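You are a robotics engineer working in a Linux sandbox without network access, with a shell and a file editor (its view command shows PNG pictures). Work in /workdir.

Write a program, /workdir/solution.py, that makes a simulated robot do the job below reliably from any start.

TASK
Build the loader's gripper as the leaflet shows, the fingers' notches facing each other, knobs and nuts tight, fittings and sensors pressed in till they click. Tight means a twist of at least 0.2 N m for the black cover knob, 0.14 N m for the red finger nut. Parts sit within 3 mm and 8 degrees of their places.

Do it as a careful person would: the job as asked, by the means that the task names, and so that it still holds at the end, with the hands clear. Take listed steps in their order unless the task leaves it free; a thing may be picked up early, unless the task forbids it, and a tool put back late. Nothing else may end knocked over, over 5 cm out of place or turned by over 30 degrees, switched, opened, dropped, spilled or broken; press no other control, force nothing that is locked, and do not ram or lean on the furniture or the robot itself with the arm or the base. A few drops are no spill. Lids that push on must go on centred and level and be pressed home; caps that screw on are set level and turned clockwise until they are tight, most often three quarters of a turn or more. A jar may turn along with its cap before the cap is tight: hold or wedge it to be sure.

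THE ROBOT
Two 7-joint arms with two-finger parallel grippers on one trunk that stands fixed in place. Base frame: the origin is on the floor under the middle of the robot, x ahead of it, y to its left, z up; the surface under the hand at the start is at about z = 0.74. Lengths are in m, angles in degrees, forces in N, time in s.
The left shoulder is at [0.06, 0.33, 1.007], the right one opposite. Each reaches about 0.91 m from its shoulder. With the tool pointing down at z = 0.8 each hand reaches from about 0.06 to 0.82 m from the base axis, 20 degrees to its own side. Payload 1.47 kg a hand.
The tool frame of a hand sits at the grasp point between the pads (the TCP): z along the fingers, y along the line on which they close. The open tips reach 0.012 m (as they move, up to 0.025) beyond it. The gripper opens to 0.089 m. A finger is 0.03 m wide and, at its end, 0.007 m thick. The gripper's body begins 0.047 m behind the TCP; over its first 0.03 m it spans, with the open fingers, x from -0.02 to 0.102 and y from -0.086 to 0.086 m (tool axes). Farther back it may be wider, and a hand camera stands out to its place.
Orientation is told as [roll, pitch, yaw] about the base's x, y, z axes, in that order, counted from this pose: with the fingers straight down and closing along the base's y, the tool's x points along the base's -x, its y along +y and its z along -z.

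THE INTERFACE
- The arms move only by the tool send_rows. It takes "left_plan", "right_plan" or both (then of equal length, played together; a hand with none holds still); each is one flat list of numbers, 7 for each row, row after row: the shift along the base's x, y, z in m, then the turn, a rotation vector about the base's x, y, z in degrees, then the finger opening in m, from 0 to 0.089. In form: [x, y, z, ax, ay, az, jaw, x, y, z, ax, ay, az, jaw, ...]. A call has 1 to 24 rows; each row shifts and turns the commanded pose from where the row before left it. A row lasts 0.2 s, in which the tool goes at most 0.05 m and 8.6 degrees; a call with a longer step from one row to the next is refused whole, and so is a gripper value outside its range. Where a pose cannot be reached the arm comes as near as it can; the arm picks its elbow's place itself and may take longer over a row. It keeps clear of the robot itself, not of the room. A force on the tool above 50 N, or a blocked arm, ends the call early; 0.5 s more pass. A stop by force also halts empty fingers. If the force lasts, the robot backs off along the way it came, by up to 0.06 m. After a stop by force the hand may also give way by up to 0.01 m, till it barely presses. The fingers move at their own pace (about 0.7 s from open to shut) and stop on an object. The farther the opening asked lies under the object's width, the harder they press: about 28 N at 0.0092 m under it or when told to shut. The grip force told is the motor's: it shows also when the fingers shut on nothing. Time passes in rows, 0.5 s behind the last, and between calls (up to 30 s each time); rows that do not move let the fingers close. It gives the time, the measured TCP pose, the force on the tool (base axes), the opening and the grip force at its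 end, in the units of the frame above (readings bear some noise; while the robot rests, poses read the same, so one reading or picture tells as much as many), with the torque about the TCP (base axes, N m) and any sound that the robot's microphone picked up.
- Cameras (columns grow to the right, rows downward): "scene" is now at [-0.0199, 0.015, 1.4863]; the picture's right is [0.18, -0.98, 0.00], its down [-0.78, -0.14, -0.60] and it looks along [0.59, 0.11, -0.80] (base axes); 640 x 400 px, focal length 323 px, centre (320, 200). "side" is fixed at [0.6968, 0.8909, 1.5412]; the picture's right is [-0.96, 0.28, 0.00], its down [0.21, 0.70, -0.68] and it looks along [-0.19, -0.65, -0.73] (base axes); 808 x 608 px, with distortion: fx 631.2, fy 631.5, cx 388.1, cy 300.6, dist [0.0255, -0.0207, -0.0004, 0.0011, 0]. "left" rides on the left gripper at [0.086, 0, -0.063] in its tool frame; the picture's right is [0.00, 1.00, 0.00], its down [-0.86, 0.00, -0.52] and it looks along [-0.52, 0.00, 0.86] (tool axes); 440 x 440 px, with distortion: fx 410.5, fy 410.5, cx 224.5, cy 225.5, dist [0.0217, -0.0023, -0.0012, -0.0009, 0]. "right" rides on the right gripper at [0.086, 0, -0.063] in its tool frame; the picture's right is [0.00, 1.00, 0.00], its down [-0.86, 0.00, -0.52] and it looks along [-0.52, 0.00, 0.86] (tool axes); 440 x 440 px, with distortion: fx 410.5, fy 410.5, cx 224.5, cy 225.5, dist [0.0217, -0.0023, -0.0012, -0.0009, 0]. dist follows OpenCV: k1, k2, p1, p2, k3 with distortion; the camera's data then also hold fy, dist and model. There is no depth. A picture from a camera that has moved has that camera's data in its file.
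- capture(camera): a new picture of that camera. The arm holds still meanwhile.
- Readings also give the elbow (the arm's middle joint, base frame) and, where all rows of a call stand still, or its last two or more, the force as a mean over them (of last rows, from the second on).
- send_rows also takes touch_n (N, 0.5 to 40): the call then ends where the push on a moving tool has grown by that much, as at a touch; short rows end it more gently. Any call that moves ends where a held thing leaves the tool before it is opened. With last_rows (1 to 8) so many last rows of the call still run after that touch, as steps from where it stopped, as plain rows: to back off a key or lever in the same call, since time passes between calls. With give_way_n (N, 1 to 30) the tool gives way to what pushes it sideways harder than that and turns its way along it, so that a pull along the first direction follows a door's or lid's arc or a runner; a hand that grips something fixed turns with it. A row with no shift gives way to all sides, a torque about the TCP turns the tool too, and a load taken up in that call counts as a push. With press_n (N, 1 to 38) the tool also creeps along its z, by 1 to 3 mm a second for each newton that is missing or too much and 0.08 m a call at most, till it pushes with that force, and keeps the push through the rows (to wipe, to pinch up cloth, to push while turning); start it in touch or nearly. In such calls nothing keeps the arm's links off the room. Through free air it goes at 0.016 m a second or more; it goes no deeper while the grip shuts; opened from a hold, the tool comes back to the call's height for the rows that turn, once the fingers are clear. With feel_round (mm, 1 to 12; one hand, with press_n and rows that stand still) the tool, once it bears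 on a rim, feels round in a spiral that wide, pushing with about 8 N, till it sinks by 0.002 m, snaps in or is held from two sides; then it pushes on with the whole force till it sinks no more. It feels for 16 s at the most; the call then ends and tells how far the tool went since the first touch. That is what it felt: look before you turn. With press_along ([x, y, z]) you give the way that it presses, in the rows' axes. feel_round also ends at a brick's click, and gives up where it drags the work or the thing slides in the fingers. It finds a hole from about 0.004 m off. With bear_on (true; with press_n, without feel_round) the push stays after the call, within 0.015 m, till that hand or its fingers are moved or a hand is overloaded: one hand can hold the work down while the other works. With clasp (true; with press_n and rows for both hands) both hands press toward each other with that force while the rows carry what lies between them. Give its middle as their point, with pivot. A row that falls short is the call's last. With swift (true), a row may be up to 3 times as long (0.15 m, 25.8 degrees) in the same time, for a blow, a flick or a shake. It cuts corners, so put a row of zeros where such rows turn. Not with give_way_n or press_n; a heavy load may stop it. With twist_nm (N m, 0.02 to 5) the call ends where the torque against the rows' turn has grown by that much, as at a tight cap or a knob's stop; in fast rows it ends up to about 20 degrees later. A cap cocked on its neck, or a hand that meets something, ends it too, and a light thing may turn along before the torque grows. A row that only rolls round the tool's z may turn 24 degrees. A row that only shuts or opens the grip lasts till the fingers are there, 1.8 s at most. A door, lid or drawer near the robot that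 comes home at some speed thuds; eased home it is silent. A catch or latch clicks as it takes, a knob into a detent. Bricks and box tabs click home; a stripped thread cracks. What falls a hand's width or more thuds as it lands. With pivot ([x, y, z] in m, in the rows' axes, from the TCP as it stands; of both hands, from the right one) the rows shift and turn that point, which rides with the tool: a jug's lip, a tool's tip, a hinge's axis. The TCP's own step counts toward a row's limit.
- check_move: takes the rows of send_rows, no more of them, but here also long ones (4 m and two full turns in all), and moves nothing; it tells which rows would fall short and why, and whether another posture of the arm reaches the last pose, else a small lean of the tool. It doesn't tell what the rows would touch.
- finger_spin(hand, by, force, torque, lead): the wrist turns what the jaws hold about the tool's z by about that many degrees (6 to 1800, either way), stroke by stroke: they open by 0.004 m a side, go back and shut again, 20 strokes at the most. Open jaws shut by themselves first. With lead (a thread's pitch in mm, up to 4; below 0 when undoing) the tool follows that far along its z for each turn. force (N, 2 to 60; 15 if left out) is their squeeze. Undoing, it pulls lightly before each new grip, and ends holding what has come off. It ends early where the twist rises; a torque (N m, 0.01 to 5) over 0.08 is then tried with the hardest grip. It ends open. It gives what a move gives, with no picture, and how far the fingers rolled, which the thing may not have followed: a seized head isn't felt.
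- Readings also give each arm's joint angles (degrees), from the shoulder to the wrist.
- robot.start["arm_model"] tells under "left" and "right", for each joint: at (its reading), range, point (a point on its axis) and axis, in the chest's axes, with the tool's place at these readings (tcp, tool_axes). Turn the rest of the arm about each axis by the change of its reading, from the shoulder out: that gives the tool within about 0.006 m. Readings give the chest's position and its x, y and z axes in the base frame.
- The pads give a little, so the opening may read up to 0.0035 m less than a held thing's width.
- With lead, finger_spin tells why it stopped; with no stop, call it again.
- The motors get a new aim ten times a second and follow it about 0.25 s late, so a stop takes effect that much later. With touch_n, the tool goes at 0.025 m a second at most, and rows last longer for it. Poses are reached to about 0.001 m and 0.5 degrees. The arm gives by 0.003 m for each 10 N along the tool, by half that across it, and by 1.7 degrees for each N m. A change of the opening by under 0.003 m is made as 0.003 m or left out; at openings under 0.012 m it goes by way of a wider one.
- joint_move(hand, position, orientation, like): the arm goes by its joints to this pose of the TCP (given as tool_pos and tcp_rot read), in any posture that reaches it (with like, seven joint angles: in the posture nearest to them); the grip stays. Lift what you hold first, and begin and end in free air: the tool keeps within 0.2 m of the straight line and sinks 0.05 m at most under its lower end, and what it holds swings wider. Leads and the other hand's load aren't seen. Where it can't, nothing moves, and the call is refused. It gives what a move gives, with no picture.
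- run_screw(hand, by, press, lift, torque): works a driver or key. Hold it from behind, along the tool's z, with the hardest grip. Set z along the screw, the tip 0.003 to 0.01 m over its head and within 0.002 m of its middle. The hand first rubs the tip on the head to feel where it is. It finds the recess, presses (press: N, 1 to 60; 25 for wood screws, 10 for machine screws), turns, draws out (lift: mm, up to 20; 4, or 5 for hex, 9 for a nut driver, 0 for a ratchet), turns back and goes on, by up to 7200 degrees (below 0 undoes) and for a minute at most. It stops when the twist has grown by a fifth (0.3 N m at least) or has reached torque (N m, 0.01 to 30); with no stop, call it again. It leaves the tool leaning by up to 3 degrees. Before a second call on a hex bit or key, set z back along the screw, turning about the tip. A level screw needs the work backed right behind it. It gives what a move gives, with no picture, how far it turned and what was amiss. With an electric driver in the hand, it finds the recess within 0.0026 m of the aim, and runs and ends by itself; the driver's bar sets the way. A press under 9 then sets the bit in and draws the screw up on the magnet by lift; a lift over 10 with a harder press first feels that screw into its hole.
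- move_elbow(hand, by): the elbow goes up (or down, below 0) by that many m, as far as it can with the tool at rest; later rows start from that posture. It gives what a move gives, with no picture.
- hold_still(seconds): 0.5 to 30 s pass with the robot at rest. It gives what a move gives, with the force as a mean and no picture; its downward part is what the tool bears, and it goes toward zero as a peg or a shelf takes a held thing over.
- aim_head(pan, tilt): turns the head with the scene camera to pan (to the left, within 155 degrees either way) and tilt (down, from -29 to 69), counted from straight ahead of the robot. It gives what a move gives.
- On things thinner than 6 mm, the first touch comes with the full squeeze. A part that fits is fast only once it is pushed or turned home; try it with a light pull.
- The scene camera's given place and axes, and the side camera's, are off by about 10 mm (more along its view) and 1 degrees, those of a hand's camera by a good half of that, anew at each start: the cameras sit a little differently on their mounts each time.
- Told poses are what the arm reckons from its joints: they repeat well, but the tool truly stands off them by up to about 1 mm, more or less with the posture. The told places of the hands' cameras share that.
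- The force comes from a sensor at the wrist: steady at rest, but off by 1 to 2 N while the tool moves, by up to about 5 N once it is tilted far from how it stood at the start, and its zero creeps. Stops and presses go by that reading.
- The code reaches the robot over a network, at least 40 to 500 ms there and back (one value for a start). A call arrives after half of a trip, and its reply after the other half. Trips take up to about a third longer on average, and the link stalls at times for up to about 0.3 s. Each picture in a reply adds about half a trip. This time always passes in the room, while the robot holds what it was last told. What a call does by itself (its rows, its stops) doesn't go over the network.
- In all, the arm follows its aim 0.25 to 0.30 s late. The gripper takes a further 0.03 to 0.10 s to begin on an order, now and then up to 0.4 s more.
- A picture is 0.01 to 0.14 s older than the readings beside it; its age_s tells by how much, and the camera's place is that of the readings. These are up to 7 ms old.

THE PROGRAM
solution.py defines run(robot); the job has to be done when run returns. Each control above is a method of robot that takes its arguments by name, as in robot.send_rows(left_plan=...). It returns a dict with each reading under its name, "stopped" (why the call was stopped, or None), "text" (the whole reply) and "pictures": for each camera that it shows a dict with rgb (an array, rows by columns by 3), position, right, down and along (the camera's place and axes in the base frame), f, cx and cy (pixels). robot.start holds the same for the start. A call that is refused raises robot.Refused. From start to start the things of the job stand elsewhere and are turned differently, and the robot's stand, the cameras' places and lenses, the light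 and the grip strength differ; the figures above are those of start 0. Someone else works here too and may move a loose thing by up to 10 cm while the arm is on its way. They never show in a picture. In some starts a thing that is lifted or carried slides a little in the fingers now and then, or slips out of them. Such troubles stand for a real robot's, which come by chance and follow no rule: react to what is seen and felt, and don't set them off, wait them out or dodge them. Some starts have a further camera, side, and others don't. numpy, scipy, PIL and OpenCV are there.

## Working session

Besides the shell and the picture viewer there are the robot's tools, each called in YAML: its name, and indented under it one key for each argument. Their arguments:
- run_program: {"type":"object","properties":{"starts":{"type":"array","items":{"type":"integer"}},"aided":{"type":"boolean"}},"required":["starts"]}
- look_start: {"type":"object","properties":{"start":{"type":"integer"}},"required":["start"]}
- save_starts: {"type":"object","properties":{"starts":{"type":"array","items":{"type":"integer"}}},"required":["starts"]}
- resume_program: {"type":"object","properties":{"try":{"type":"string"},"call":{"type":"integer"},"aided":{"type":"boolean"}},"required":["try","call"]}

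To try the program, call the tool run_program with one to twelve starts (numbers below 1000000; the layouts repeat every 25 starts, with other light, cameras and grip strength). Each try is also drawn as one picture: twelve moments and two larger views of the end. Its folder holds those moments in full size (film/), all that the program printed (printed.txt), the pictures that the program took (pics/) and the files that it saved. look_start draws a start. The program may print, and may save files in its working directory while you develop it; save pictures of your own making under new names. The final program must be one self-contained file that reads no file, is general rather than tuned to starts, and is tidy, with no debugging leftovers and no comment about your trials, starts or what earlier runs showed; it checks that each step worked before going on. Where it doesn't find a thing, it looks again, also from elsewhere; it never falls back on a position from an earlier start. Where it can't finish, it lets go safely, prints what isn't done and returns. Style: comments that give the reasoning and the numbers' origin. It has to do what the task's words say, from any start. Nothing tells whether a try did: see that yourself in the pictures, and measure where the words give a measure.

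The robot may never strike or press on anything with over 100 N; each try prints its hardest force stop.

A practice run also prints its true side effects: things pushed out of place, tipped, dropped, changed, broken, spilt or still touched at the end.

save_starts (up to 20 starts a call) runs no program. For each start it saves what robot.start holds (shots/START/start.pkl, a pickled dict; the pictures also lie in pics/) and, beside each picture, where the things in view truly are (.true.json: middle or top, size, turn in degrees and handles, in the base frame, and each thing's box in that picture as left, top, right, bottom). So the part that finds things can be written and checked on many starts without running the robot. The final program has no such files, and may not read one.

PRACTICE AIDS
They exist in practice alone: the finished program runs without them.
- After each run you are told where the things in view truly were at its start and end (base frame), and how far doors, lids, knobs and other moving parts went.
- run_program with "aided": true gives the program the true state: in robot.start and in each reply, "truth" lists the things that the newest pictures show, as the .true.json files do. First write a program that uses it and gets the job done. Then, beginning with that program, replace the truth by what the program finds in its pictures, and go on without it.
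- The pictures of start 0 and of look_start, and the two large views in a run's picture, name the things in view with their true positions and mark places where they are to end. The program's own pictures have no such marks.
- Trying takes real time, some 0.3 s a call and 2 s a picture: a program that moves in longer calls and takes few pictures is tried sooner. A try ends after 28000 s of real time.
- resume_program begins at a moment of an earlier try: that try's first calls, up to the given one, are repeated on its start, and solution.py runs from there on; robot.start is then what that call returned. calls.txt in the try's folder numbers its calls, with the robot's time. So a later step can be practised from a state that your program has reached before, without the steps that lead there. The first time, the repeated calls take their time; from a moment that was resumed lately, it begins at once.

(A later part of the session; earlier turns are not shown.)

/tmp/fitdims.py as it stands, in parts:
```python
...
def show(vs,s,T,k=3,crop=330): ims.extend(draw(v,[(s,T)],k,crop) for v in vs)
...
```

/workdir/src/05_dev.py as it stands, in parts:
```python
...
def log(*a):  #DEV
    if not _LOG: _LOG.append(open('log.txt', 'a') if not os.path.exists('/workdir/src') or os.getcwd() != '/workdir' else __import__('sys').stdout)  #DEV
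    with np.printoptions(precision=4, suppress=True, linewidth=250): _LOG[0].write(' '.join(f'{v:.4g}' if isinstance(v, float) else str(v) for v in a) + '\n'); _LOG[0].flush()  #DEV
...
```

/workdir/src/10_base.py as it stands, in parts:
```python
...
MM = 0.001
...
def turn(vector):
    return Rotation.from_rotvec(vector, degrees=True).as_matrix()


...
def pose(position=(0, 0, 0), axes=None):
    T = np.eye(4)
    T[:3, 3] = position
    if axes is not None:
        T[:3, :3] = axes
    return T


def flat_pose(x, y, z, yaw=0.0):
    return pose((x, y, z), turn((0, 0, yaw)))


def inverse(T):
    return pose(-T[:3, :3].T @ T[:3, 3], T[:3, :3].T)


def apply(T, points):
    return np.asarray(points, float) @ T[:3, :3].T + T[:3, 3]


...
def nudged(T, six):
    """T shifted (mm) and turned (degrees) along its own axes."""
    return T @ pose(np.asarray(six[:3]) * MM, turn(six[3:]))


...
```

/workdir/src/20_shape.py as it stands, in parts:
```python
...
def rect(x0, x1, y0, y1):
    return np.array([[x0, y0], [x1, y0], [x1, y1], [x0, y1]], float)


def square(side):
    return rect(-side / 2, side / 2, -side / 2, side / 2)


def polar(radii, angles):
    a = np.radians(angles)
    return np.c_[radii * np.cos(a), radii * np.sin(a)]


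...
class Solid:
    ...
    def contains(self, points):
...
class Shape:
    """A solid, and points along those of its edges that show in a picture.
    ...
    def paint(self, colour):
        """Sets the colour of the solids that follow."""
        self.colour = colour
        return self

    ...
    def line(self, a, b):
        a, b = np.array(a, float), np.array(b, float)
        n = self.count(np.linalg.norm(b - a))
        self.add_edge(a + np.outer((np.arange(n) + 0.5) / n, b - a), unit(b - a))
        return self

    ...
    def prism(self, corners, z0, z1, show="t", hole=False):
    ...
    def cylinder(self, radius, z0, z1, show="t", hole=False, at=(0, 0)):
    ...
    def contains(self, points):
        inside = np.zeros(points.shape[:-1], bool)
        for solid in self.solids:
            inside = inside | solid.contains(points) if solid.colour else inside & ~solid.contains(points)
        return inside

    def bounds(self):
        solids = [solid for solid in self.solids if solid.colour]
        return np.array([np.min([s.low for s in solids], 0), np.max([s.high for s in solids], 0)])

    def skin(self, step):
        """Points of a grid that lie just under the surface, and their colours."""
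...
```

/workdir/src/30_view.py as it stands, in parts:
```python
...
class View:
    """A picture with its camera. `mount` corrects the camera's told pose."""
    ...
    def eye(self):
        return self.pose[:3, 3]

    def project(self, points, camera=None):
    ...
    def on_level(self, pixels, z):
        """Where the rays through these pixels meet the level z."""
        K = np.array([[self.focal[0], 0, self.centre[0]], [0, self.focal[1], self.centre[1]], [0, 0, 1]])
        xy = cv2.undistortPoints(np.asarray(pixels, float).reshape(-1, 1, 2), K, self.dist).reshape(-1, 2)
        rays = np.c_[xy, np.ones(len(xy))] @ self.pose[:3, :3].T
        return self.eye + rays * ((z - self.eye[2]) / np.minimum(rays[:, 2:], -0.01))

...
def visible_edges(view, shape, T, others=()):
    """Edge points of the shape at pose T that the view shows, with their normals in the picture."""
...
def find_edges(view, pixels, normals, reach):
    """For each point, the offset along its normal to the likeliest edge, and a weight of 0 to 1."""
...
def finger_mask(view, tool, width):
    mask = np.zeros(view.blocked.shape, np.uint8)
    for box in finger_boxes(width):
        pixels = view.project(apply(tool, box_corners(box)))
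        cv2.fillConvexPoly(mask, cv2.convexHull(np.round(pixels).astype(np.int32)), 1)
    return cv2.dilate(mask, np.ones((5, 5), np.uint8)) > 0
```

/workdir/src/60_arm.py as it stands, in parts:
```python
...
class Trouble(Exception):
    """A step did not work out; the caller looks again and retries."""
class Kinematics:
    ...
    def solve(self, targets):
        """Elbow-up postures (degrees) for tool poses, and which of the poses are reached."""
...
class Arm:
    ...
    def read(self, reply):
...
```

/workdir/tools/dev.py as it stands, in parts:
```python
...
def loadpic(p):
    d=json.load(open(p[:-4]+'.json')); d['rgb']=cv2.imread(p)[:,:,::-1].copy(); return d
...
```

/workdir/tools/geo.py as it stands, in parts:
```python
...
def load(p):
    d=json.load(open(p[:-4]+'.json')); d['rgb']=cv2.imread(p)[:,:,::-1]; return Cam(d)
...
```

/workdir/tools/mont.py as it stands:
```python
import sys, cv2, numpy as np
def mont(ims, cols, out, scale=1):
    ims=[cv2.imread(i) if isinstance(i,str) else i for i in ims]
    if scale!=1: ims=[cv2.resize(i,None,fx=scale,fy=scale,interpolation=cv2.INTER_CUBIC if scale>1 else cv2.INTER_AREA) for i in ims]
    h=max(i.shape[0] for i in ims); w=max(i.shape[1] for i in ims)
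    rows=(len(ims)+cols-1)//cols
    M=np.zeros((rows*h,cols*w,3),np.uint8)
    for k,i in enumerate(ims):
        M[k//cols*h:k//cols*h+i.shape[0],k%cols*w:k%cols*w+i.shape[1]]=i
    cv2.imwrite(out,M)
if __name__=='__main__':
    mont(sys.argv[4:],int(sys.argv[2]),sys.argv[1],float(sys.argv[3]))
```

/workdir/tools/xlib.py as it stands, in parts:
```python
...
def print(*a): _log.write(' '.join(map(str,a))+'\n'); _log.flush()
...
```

View /workdir/v/a.png

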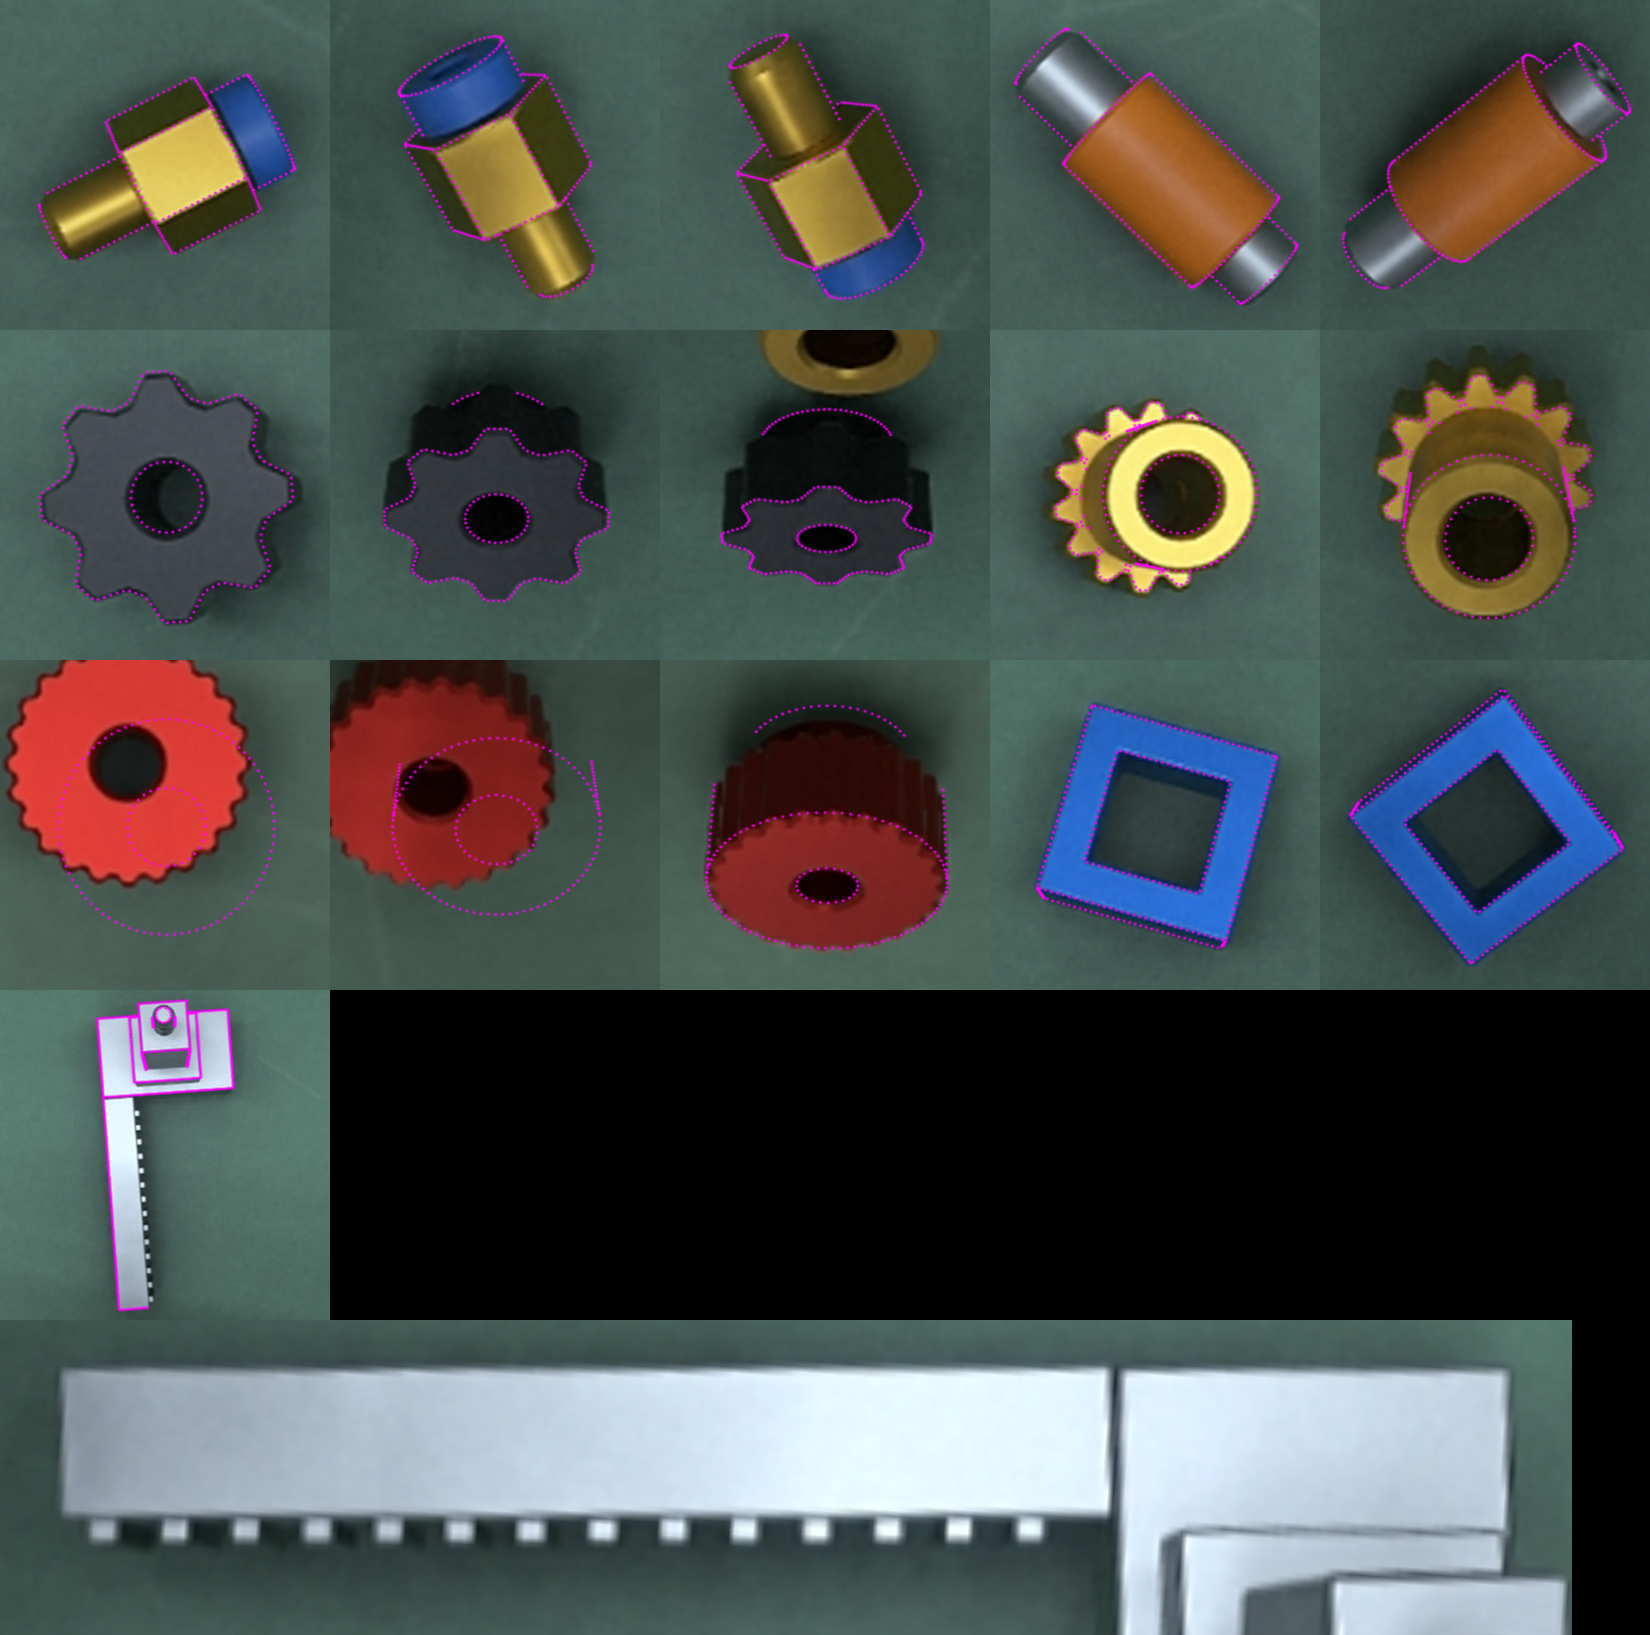

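```bash
cd /workdir && cat > src/25_parts.py <<'EOF'


# --------------------------------------------------------------------------
# The kit. Sizes (mm) were measured in close-ups of the hand cameras; as edges
# are bevelled, they are the sizes at which the edges show.
# --------------------------------------------------------------------------

def toothed(count, root, tip, root_half, tip_half):
    """Outline of a gear or star; a tooth's half-widths are shares of the pitch."""
    angles = np.add.outer(np.arange(count), [-root_half, -tip_half, tip_half, root_half]) * 360 / count
    return polar(np.tile([root, tip, tip, root], count), angles.ravel())


def spins(step):
    return [pose(axes=turn((0, 0, angle))) for angle in np.arange(0, 360, step)]


def with_flips(turns, thickness):
    """Adds the same turns for a flat part lying on its other face."""
    return turns + [T @ pose((0, 0, thickness * MM), turn((180, 0, 0))) for T in turns]


class Rest:
    """A way to lie on a level surface: how the part is tipped, and after what yaw it looks the same."""

    def __init__(self, tip=(0, 0, 0), period=360, lift=0.0):
        self.axes, self.period, self.lift = turn(tip), period, lift * MM


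class Grip:
    """Where the pads go: the middle of the gripped faces, the bearings of the closing line
    in the part's xy plane, the width, and how far the tips reach past the middle."""

    def __init__(self, middle, bearings, width, depth, cost=0.0):
        self.middle, self.width, self.depth = np.array(middle) * MM, width * MM, depth * MM
        self.lines = np.c_[polar(1.0, np.array(bearings, float)), np.zeros(len(bearings))]
        self.cost = cost


class Kind:
    """`alike` lists the poses, relative to a place, that all count as sitting in that place."""

    def __init__(self, name, shape, rests, grips=(), alike=(np.eye(4),)):
        self.name, self.shape, self.rests, self.grips, self.alike = name, shape, rests, grips, alike
        low, high = shape.bounds()
        self.middle, self.radius = (low + high) / 2, np.linalg.norm(high - low) / 2
        self.grain = float(np.clip(self.radius / 55, 0.7 * MM, 2 * MM))
        self.skin, self.colours = shape.skin(self.grain)

    def lying(self, rest, x, y, level, yaw):
        """The pose of the part at rest on that level, its middle over (x, y)."""
        middle = rest.axes @ self.middle
        foot = (self.skin @ rest.axes[2]).min() - 0.1 * MM
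        return flat_pose(x, y, level + rest.lift, yaw) @ pose((-middle[0], -middle[1], -foot), rest.axes)


def body_shape():
    """Origin on the table under the pin; the manifold lies toward -x."""
    shape = Shape(2.5).paint("grey").prism(rect(-71.6, 41.6, -134.6, 134.6), 0, 7.6)
    for x, y in itertools.product((-62, 32), (-125, 125)):
        shape.cylinder(5.1, 7, 9.7, at=(x, y))
    shape.prism(rect(-66.85, -29, -99.9, 99.9), 7, 30, "").prism(rect(-29.8, 29.8, -114.7, 114.7), 7, 47.7)
    shape.line((-66.85, -99.9, 30), (-66.85, 99.9, 30))
    shape.prism(rect(-23.66, 23.66, -70.14, 70.14), 36.2, 47.71, "tb", hole=True)
    shape.step = 1.0
    for side in (-1, 1):
        shape.line((-66.85, side * 99.9, 30), (-30, side * 99.9, 30))
        shape.cylinder(5.07, 18, 30.01, hole=True, at=(-50, side * 26))
        shape.cylinder(6.3, 18, 30.01, hole=True, at=(-50, side * 80))
        shape.cylinder(3.92, 47, 62, "s", at=(0, side * 98)).cylinder(2.96, 62, 63.2, at=(0, side * 98))
    return shape.cylinder(4.05, 36, 57, "s").cylinder(3.03, 57, 58.2)


def rack_shape():
    """Origin under the post; the toothed bar runs toward -x."""
    corners = np.array([(13.6, -22.67), (13.6, 22.67), (-87.7, 22.67), (-87.7, 12.35), (-13.6, 12.35), (-13.6, -22.67)])
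    shape = Shape(1.2).prism(corners, 0, 11.3, "")
    for i in (0, 1, 2, 4, 5):  # the toothed side gives no straight edge
        shape.line((*corners[i], 11.3), (*corners[(i + 1) % 6], 11.3))
    shape.prism(rect(-10.66, 10.66, -11.1, 11.1), 11, 19.5).prism(square(13.52), 19, 44.5, "ts")
    return shape.cylinder(2.97, 44, 54, "s").cylinder(2.0, 54, 55)


def cover_shape():
    shape = Shape(2.0).prism(rect(-112.8, 112.8, -29.1, 29.1), 0, 6).cylinder(9, -1, 6.01, hole=True)
    for side in (-1, 1):
        shape.prism(rect(side * 37.6, side * 68.3, -11.75, 11.75), -1, 6.01, hole=True)
        shape.cylinder(4.4, -1, 6.01, hole=True, at=(side * 98, 0))
    return shape


def plug_shape(colour, radius):
    """The 12 mm plug of a sensor or fitting, with its chamfered end at the origin."""
    return Shape(0.8).paint(colour).cylinder(radius - 0.9, 0, 1.3, "b").cylinder(radius, 1.2, 12.3, "s")


ON_SIDE, UPSIDE_DOWN = (0, 90, 0), (180, 0, 0)
ALL_ROUND = range(0, 180, 15)
FINGER_OUTLINE = np.array([(13.7, 19.76), (-38.6, 19.76), (-38.6, 19), (-19.75, 0),
                           (-38.6, -19), (-38.6, -19.76), (13.7, -19.76)])

BODY = Kind("body", body_shape(), [Rest()])
HOLDER = Kind("wooden holder", Shape(2.5).paint("wood").prism(rect(-95, 95, -19, 19), 0, 18), [Rest(period=180)])
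PINION = Kind(
    "pinion",
    Shape(0.8).paint("brass").prism(toothed(14, 9, 11.6, 0.36, 0.13), 0, 11.2, "")
    .cylinder(8.44, 11, 27.7, "ts").cylinder(4.4, -1, 27.71, hole=True),
    [Rest(period=0)], [Grip((0, 0, 21), ALL_ROUND, 17, 7)], spins(15))
RACK = Kind("rack", rack_shape(), [Rest()], [Grip((0, 0, 34), (0, 90), 14, 11)])
COVER = Kind(
    "cover", cover_shape(), [Rest(period=180, lift=14), Rest(period=180)],  # on its trestle, or flat
    [Grip((0, 0, 3), (90,), 58.5, 5)], with_flips(spins(180), 6))
KNOB = Kind(
    "knob",
    Shape(0.8).paint("dark").cylinder(10, 0, 5, "").prism(toothed(8, 12.1, 15, 0.38, 0.125), 4.5, 15.6)
    .cylinder(4.22, -1, 15.61, hole=True),
    [Rest(period=45)], [Grip((0, 0, 10), np.arange(22.5, 180, 45), 28.5, 5.5)], spins(15))
RISER = Kind(
    "riser", Shape(0.8).paint("blue").prism(square(25.3), 0, 11.6, "tbs").prism(square(15.45), -1, 11.61, hole=True),
    [Rest(period=90)], [Grip((0, 0, 6), (0, 90), 26, 4)], with_flips(spins(90), 11.6))
FINGER = Kind(
    "notched finger", Shape(1.0).prism(FINGER_OUTLINE, 0, 14).prism(square(15.07), -1, 14.01, hole=True),
    [Rest()], [Grip((-6, 0, 7), (90,), 40, 4.5)], with_flips(spins(360), 14))
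NUT = Kind(
    "nut",
    Shape(0.8).paint("red").cylinder(9.2, 0, 4.5, "").cylinder(11.75, 4, 15.8, "ts").cylinder(3.6, -1, 15.81, hole=True),
    [Rest(period=0)], [Grip((0, 0, 10), ALL_ROUND, 24, 5.5)], spins(15))
SENSOR = Kind(
    "sensor",
    plug_shape("grey", 5.97).cylinder(5.53, 35, 42.3, "ts").paint("orange").cylinder(8.49, 12.15, 36, "tbs"),
    [Rest(ON_SIDE)], [Grip((0, 0, 28), (90,), 17, 7)], spins(10))
FITTING = Kind(
    "fitting",
    plug_shape("brass", 4.72).prism(polar(9.4, np.arange(30, 360, 60)), 12.2, 24.75, "tbs")
    .paint("blue").cylinder(6.8, 24.7, 30.85, "ts"),
    [Rest(ON_SIDE)], [Grip((0, 0, 22), (90,), 18.8, 6.5)], spins(10))
LOOSE_KINDS = (PINION, RACK, COVER, KNOB, RISER, FINGER, NUT, SENSOR, FITTING)
EOF
cat > src/40_see.py <<'EOF'


def edge_slopes(view, points, normals, frame):
    """Pixels that each edge point moves along its normal, per mm and degree that `frame` moves."""
    pixels = view.project(points)
    moved = [view.project(apply(nudged(frame, 0.01 * step) @ inverse(frame), points)) for step in np.eye(6)]
    return ((np.array(moved) - pixels) * normals).sum(2).T / 0.01


def robust_step(slopes, offsets, weights, reach, so_far, slack):
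    """One least-squares step that discounts stray edges and stays within about `slack` of the guess."""
    prior = np.diag(1 / np.maximum(slack, 1e-3) ** 2)
    step = np.zeros(len(slack))
    for _ in range(6):
        w = weights / (1 + ((offsets - slopes @ step) / (0.35 * reach)) ** 2)
        step = np.linalg.solve(slopes.T @ (slopes * w[:, None]) + prior, slopes.T @ (w * offsets) - prior @ so_far)
    return step


def support_of(view, shape, T, others=()):
    """The share of the shape's visible edges that the picture bears out, and their number."""
    _, _, pixels, normals = visible_edges(view, shape, T, others)
    offsets, weights = find_edges(view, pixels, normals, 2.0)
    return (weights * np.exp(-0.5 * (offsets / 1.2) ** 2)).sum() / max(len(pixels), 1), len(pixels)


def fit(views, shape, T, frame, slack, reach, others=()):
    """Moves a shape from pose T onto its edges in the views.

    `slack` tells how far it may be off, in mm along and degrees about the axes
    of `frame`; `reach` is how far (m) edges are first searched for.
    """
    six, local = np.zeros(6), inverse(frame) @ T
    first = reach * views[0].focal[0] / np.linalg.norm(frame[:3, 3] - views[0].eye)
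    for reach in np.r_[np.geomspace(max(first, 2.0), 2.0, 5), 1.5, 1.5]:
        terms = []
        for view in views:
            _, points, pixels, normals = visible_edges(view, shape, T, others)
            terms.append((edge_slopes(view, apply(T, points), normals, nudged(frame, six)),
                          *find_edges(view, pixels, normals, reach)))
        six += robust_step(*map(np.concatenate, zip(*terms)), reach, six, np.array(slack, float))
        T = nudged(frame, six) @ local
    return T


# --------------------------------------------------------------------------
# Finding things by colour and outline
# --------------------------------------------------------------------------

def colour_masks(rgb):
    """Sorts pixels by colour. Logarithms, taken relative to the green mat, cancel the
    brightness and colour cast of the camera."""
    red, green, blue = np.moveaxis(np.log(cv2.GaussianBlur(rgb.astype(np.float32), (0, 0), 0.7) + 6), -1, 0)
    u, v = red - green, blue - green
    mat = (u + v < -0.2) & (np.abs(u - v) < 0.4) & (green > 3.6)
    if mat.sum() < 500:
        raise Trouble("the mat is out of sight")
    for _ in range(2):
        u0, v0 = np.median(u[mat]), np.median(v[mat])
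        mat = np.hypot(u - u0, v - v0) < 0.13
    shade = green - np.median(green[mat])
    u, v = u - u0 - 0.23, v - v0 - 0.17  # grey lies this far from the mat's green
    depth, hue = np.hypot(u, v), np.degrees(np.arctan2(v, u))
    grey = (depth < 0.17) & ~mat
    return {
        "mat": mat,
        "grey": grey | (depth < 0.3) & (hue > 45) & ~mat,  # the body's slate is a little blue
        "light": grey & (shade > 0),
        "dark": grey & (shade < -0.1) | (shade < -1.1) & (depth < 0.35),
        "red": (depth > 0.35) & (hue > -28) & (hue < 20),
        "orange": (depth > 0.4) & (hue > -67) & (hue <= -28),
        "brass": (depth > 0.35) & (hue > -105) & (hue <= -67),
        "blue": (depth > 0.35) & (hue > 105),
        "wood": (depth > 0.17) & (depth < 0.7) & (hue > -85) & (hue < -30),
    }


def disc(radius):
    size = 2 * int(round(radius)) + 1
    return cv2.getStructuringElement(cv2.MORPH_ELLIPSE, (size, size))


def grown(mask, radius):
    return cv2.dilate(mask.astype(np.uint8), disc(radius)) > 0


def silhouette(view, kind, T, margin):
    """The pixels that a thing covers, and `margin` pixels around."""
    mask = np.zeros(view.blocked.shape, np.uint8)
    pixels = np.round(view.project(apply(T, kind.skin))).astype(int)
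    inside = ((pixels >= 0) & (pixels < mask.shape[::-1])).all(1)
    mask[pixels[inside, 1], pixels[inside, 0]] = 1
    gap = kind.grain * view.focal[0] / np.linalg.norm(apply(T, kind.middle) - view.eye)
    return grown(mask, margin + 0.7 * gap)


class Finder:
    """Slides drawings of a kind, in each rest and yaw, over the patches of its colour."""

    MARGIN = 60  # pixels of unseen space around the picture, so that things on its border can match

    def __init__(self, view, masks, kind, level, ignored):
        self.view, self.kind, self.level = view, kind, level
        metres_per_pixel = (view.eye[2] - level) / view.focal[0]
        self.scale = min(1.0, metres_per_pixel / (1.5 * kind.grain))
        self.pixel = metres_per_pixel / self.scale
        seen = ~view.blocked & ~ignored
        self.own = [COLOURS[c] for c in np.unique(kind.colours)]
        self.main = COLOURS[np.bincount(kind.colours).argmax()]
        self.inner = {name: self.shrunk(seen * (2.0 * masks[name] - 1)) for name in self.own}
        # Around a thing lies mat. Its own colour there speaks most against it.
        self.outer = self.shrunk(seen * (0.7 * ~masks["mat"] + 0.6 * masks[self.main]))
        self.patches = self.shrunk(seen & masks[self.main]) > 0.5

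    def shrunk(self, image):
        small = cv2.resize(image.astype(np.float32), None, fx=self.scale, fy=self.scale, interpolation=cv2.INTER_AREA)
        return np.pad(small, self.MARGIN)

    def to_small(self, pixels):
        return (pixels + 0.5) * self.scale - 0.5 + self.MARGIN

    def to_level(self, small, z):
        return self.view.on_level((np.array(small) - self.MARGIN + 0.5) / self.scale - 0.5, z)[0]

    def score_map(self, T, colours, window):
        """Scores (1 at best) for shifts of the drawing that keep its middle inside the window."""
        points = apply(T, self.kind.skin)
        order = np.argsort(points[:, 2])
        pixels = np.round(self.to_small(self.view.project(points[order]))).astype(int)
        rim = int(np.ceil(3.5 * MM / self.pixel)) + 1
        corner = pixels.min(0) - rim
        drawing = np.zeros((pixels.max(0) + rim + 1 - corner)[::-1], np.uint8)
        drawing[pixels[:, 1] - corner[1], pixels[:, 0] - corner[0]] = colours[order]
        halo = grown(drawing, rim) & ~grown(drawing, 1)
        middle = self.to_small(self.view.project(apply(T, self.kind.middle))) - corner
        left, top = np.maximum(window[0] - middle, 0).astype(int)
        right, bottom = (window[1] - middle + drawing.shape[::-1] + 1).astype(int)
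        if min(np.array(self.outer[top:bottom, left:right].shape) - drawing.shape) < 0:
            return np.zeros((1, 1)), middle

        def overlap(image, mask):
            return cv2.matchTemplate(image[top:bottom, left:right], mask.astype(np.float32), cv2.TM_CCORR)

        score = sum(overlap(self.inner[name], drawing == COLOURS.index(name)) for name in self.own)
        score = score / (drawing > COLOURS.index("any")).sum() - overlap(self.outer, halo) / halo.sum()
        return score, middle + (left, top)

    def best_in(self, window, rest):
        kind = self.kind
        spot = self.to_level(window.mean(0), self.level)
        # Bare metal mirrors the mat, except on faces that look up.
        colours = kind.colours.copy()
        covered = kind.shape.contains(kind.skin + rest.axes[2] * kind.grain)
        colours[covered & (colours == COLOURS.index("light"))] = COLOURS.index("any")
        step = min(15.0, np.degrees(5.5 * MM / kind.radius))
        best = (-1.0, None)
        for yaw in np.linspace(0, rest.period, max(1, int(rest.period / step)), endpoint=False):
            T = kind.lying(rest, *spot[:2], self.level, yaw)
            scores, origin = self.score_map(T, colours, window)
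            if scores.max() > best[0]:
                peak = origin + np.unravel_index(scores.argmax(), scores.shape)[::-1]
                found = self.to_level(peak, apply(T, kind.middle)[2])
                best = (float(scores.max()), kind.lying(rest, *found[:2], self.level, yaw))
        return best

    def candidates(self):
        """(score, rest, pose) for each patch of the right colour and size."""
        _, _, stats, _ = cv2.connectedComponentsWithStats(grown(self.patches, 1).astype(np.uint8))
        least = 0.35 * (self.kind.radius / self.pixel) ** 2
        for x, y, width, height, area in stats[1:]:
            if area > least and max(width, height) > 0.5 * self.kind.radius / self.pixel:
                for rest in self.kind.rests:
                    score, T = self.best_in(np.array([(x, y), (x + width, y + height)]), rest)
                    if T is not None:
                        yield score, rest, T
EOF
cat > /tmp/det.py <<'EOF'
exec(open('/workdir/tools/dev.py').read())
def run_views(d):
    out=[]; f=open(d+'/views.pkl','rb')
    while True:
        try: r=pickle.load(f)
        except EOFError: break
        v=View(loadpic(f"{d}/pics/{r['n']:03d}_{r['hand']}.png"),r['mount']); v.blocked=finger_mask(v,r['tool'],r['width']); v.rec=r; out.append(v)
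    return out
PAL=dict(mat=(0,90,0),grey=(128,128,128),light=(255,255,255),dark=(60,0,60),wood=(60,110,150),red=(0,0,255),orange=(0,128,255),brass=(0,255,255),blue=(255,80,0))
ims=[]
for s in (3,4,24):
  for v in run_views(f'runs/008_start{s}'):
    m=colour_masks(v.rgb); im=np.zeros_like(v.rgb)
    for k,c in PAL.items(): im[m[k]]=c
    ims.append(im); t0=time.time(); o=[]
    for kind in LOOSE_KINDS+(HOLDER,BODY):
        for sc,rest,T in Finder(v,m,kind,.74,np.zeros((440,440),bool)).candidates():
            if sc>.2: o.append(f"{kind.name[:6]} {sc:.2f} {(apply(T,kind.middle)[:2]*1000).round().astype(int)}")
    print(s,v.rec['n'],round(time.time()-t0,1),*o,sep=' | ')
mont(ims,8,'v/a.png',.5)
EOF
python3 /tmp/det.py
```

```text
Traceback (most recent call last):
  File "/tmp/det.py", line 12, in <module>
    for v in run_views(f'runs/008_start{s}'):
             ~~~~~~~~~^^^^^^^^^^^^^^^^^^^^^^
  File "/tmp/det.py", line 7, in run_views
    v=View(loadpic(f"{d}/pics/{r['n']:03d}_{r['hand']}.png"),r['mount']); v.blocked=finger_mask(v,r['tool'],r['width']); v.rec=r; out.append(v)
           ~~~~~~~^^^^^^^^^^^^^^^^^^^^^^^^^^^^^^^^^^^^^^^^^^
  File "<string>", line 7, in loadpic
FileNotFoundError: [Errno 2] No such file or directory: 'runs/008_start3/pics/008_left.json'
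```

```bash
cd /workdir && cat runs/008_start3/calls.txt | cut -c1-120 | head -20; ls runs/008_start3/pics | grep png
```

```text
1 3.2 s joint_move
2 6.5 s joint_move
3 6.9 s capture
4 10.2 s send_rows
5 10.6 s capture
6 13.2 s send_rows
7 13.6 s capture
8 16.9 s send_rows
9 17.3 s capture
10 20.6 s send_rows
11 21.0 s capture
12 24.4 s send_rows
13 24.8 s capture
14 28.1 s send_rows
15 28.6 s capture
16 31.9 s send_rows
17 32.4 s capture
18 34.9 s send_rows
000_left.png
000_right.png
000_scene.png
000_side.png
004_left.png
006_left.png
009_left.png
011_left.png
014_right.png
016_right.png
019_right.png
021_right.png
```

```bash
cd /workdir && cat >> tools/dev.py <<'EOF'
def run_views(d):
    out=[]; f=open(d+'/views.pkl','rb'); recs=[]
    while True:
        try: recs.append(pickle.load(f))
        except EOFError: break
    files=sorted([p for p in glob.glob(d+'/pics/*.png') if ('_left' in p or '_right' in p) and '/000_' not in p],key=lambda p:int(os.path.basename(p).split('_')[0]))
    for r,p in zip(recs,files[len(files)-len(recs):] if len(files)>len(recs) else files):
        v=View(loadpic(p),r['mount']); v.blocked=finger_mask(v,r['tool'],r['width']); v.rec=r; v.file=p; v.number=r['n']; out.append(v)
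    return out
PAL=dict(mat=(0,90,0),grey=(128,128,128),light=(255,255,255),dark=(60,0,60),wood=(60,110,150),red=(0,0,255),orange=(0,128,255),brass=(0,255,255),blue=(255,80,0))
def labels(m):
    im=np.zeros(m['mat'].shape+(3,),np.uint8)
    for k,c in PAL.items(): im[m[k]]=c
    return im
EOF
python3 - <<'EOF'
s=open('/tmp/det.py').read()
s=s[:s.index('def run_views')]+s[s.index('ims=[]'):]
open('/tmp/det.py','w').write(s)
EOF
python3 /tmp/det.py
```

```text
3 | 4 | 1.9 | rack 0.43 [454 243] | knob 0.28 [662 657] | knob 0.26 [349 617] | knob 0.23 [251 618] | knob 0.21 [255 283] | body 0.35 [603 663] | body 0.26 [450 664]
3 | 6 | 3.4 | rack 0.32 [736 327] | cover 0.49 [738 267] | cover 0.51 [738 266] | knob 0.28 [957 618] | knob 0.22 [673 660] | knob 0.72 [834 250] | knob 0.23 [550 283] | knob 0.21 [548 619] | notche 0.28 [958 397] | notche 0.24 [755 362] | body 0.37 [772 664]
3 | 8 | 3.9 | rack 0.34 [900 150] | rack 0.35 [736 320] | rack 0.22 [686 -10] | cover 0.68 [739 272] | cover 0.70 [739 272] | knob 0.64 [837 256] | knob 0.54 [540 178] | riser 0.85 [756  32] | notche 0.33 [943 -42] | notche 0.22 [745 175] | body 0.74 [928  72] | body 0.45 [652 -42]
3 | 10 | 1.4 | pinion 0.89 [492 -20] | rack 0.87 [456 246] | rack 0.87 [399 -29] | knob 0.28 [656 -50] | knob 0.71 [546 175] | fittin 0.37 [492 -22] | body 0.33 [656 -44]
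3 | 12 | 0.6 | notche 0.92 [ 616 -436] | notche 0.86 [ 522 -455] | nut 0.77 [ 407 -323] | sensor 0.59 [ 566 -306] | fittin 0.72 [ 658 -243]
3 | 14 | 0.5 | notche 0.93 [ 614 -438] | sensor 0.64 [ 862 -434] | sensor 0.49 [ 563 -305] | fittin 0.76 [ 901 -318] | fittin 0.23 [ 656 -242] | wooden 0.85 [ 745 -326]
3 | 16 | 2.5 | rack 0.33 [881 -82] | rack 0.34 [880 -83] | rack 0.31 [ 680 -127] | riser 0.86 [750  35] | notche 0.20 [ 960 -228] | notche 0.31 [606  -2] | sensor 0.33 [ 566 -310] | fittin 0.68 [ 902 -319] | fittin 0.70 [ 658 -245] | wooden 0.62 [ 746 -328] | body 0.67 [916 -65] | body 0.79 [646 -45]
3 | 18 | 1.5 | pinion 0.76 [486 -16] | rack 0.87 [395 -25] | knob 0.29 [659  58] | riser 0.73 [ 406 -197] | nut 0.74 [ 418 -132] | nut 0.78 [ 408 -328] | sensor 0.59 [ 567 -307] | fittin 0.69 [ 658 -244] | fittin 0.21 [487 -15] | body 0.61 [651 -46]
4 | 4 | 1.5 | rack 0.29 [632 331] | knob 0.55 [659 655] | knob 0.66 [545 300] | knob 0.35 [438 658] | knob 0.21 [360 242]
4 | 6 | 3.7 | rack 0.34 [748 342] | rack 0.91 [632 333] | cover 0.56 [775 286] | cover 0.56 [773 285] | knob 0.52 [959 657] | knob 0.27 [896 658] | knob 0.26 [662 243] | knob 0.57 [542 305] | notche 0.29 [941 554] | notche 0.26 [753 379]
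4 | 8 | 4.4 | rack 0.43 [929 -34] | rack 0.34 [805 236] | rack 0.26 [629  80] | cover 0.69 [778 289] | cover 0.69 [781 292] | knob 0.23 [668 350] | knob 0.62 [548 307] | notche 0.34 [952 -49] | notche 0.27 [800 196] | notche 0.31 [621   4] | notche 0.92 [589 181] | body 0.57 [934  71] | body 0.62 [660   3]
4 | 10 | 2.5 | rack 0.42 [635 332] | rack 0.93 [482 121] | knob 0.27 [660 -50] | knob 0.66 [548 303] | knob 0.78 [466 211] | knob 0.30 [369 346] | knob 0.21 [364 -60] | notche 0.96 [590 177] | notche 0.92 [506 -11] | body 0.40 [663  -5]
4 | 12 | 1.0 | knob 0.53 [ 660 -648] | knob 0.57 [ 381 -648] | knob 0.50 [ 350 -615] | riser 0.79 [ 616 -326] | nut 0.74 [ 634 -244]
4 | 14 | 1.2 | knob 0.49 [ 962 -646] | knob 0.54 [ 677 -648] | knob 0.49 [ 551 -609] | riser 0.23 [ 925 -651] | riser 0.73 [ 699 -361] | riser 0.76 [ 614 -326] | nut 0.81 [ 832 -446] | sensor 0.66 [ 909 -354] | fittin 0.71 [ 856 -275] | wooden 0.64 [ 754 -267]
4 | 16 | 3.2 | pinion 0.90 [834 -63] | rack 0.33 [ 947 -138] | rack 0.29 [646  46] | knob 0.57 [ 550 -311] | riser 0.46 [ 700 -363] | notche 0.31 [ 957 -174] | notche 0.28 [620 -19] | nut 0.78 [ 632 -247] | sensor 0.48 [ 908 -356] | sensor 0.67 [ 696 -159] | fittin 0.72 [ 856 -278] | fittin 0.33 [834 -63] | fittin 0.68 [ 613 -182] | wooden 0.84 [ 754 -271] | body 0.68 [939 -58] | body 0.60 [658   8]
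4 | 18 | 1.5 | pinion 0.21 [ 609 -180] | knob 0.49 [ 349 -316] | riser 0.81 [ 615 -328] | notche 0.90 [506   7] | nut 0.72 [ 633 -247] | fittin 0.72 [ 613 -181] | body 0.41 [661   8]
24 | 4 | 0.4 | knob 0.70 [564 310] | knob 0.71 [381 325] | notche 0.39 [663 453]
24 | 6 | 2.7 | rack 0.25 [874 570] | rack 0.34 [714 302] | cover 0.80 [693 362] | cover 0.69 [690 360] | knob 0.75 [559 308] | notche 0.33 [906 485] | notche 0.24 [727 276]
24 | 8 | 4.2 | rack 0.42 [851  74] | rack 0.35 [714 313] | rack 0.66 [662 159] | cover 0.21 [943  11] | cover 0.38 [690 367] | cover 0.40 [690 372] | knob 0.42 [557 312] | notche 0.28 [945 106] | notche 0.25 [729 281] | body 0.36 [882  -4] | body 0.59 [606  43]
24 | 10 | 2.0 | pinion 0.77 [466 117] | rack 0.84 [438 218] | knob 0.62 [559 314] | knob 0.68 [380 328] | notche 0.23 [571 153] | notche 0.82 [429   8] | nut 0.49 [431 -58] | fittin 0.74 [531 -34] | body 0.82 [611  44]
24 | 12 | 1.3 | knob 0.29 [ 662 -646] | knob 0.30 [ 355 -617] | knob 0.40 [ 253 -291] | notche 0.73 [ 565 -239] | fittin 0.71 [ 614 -371] | body 0.31 [ 534 -655]
24 | 14 | 2.7 | knob 0.30 [ 958 -241] | knob 0.30 [ 962 -647] | knob 0.51 [ 554 -293] | riser 0.85 [ 892 -340] | riser 0.77 [ 788 -330] | notche 0.22 [ 962 -525] | nut 0.79 [ 700 -431] | fittin 0.68 [ 614 -372] | wooden 0.50 [ 697 -239] | body 0.33 [ 940 -241] | body 0.28 [ 743 -661]
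24 | 16 | 3.2 | rack 0.31 [ 835 -160] | rack 0.30 [ 834 -163] | knob 0.28 [554   6] | riser 0.83 [ 789 -332] | notche 0.92 [ 566 -241] | sensor 0.48 [ 561 -105] | wooden 0.88 [ 699 -238] | body 0.31 [908 -64] | body 0.28 [543 -33]
24 | 18 | 2.3 | knob 0.25 [654  57] | knob 0.43 [255   8] | notche 0.93 [ 567 -239] | notche 0.82 [424  10] | nut 0.77 [426 -55] | sensor 0.49 [ 563 -105] | sensor 0.64 [ 490 -142] | fittin 0.68 [525 -32] | body 0.56 [606  39]
```

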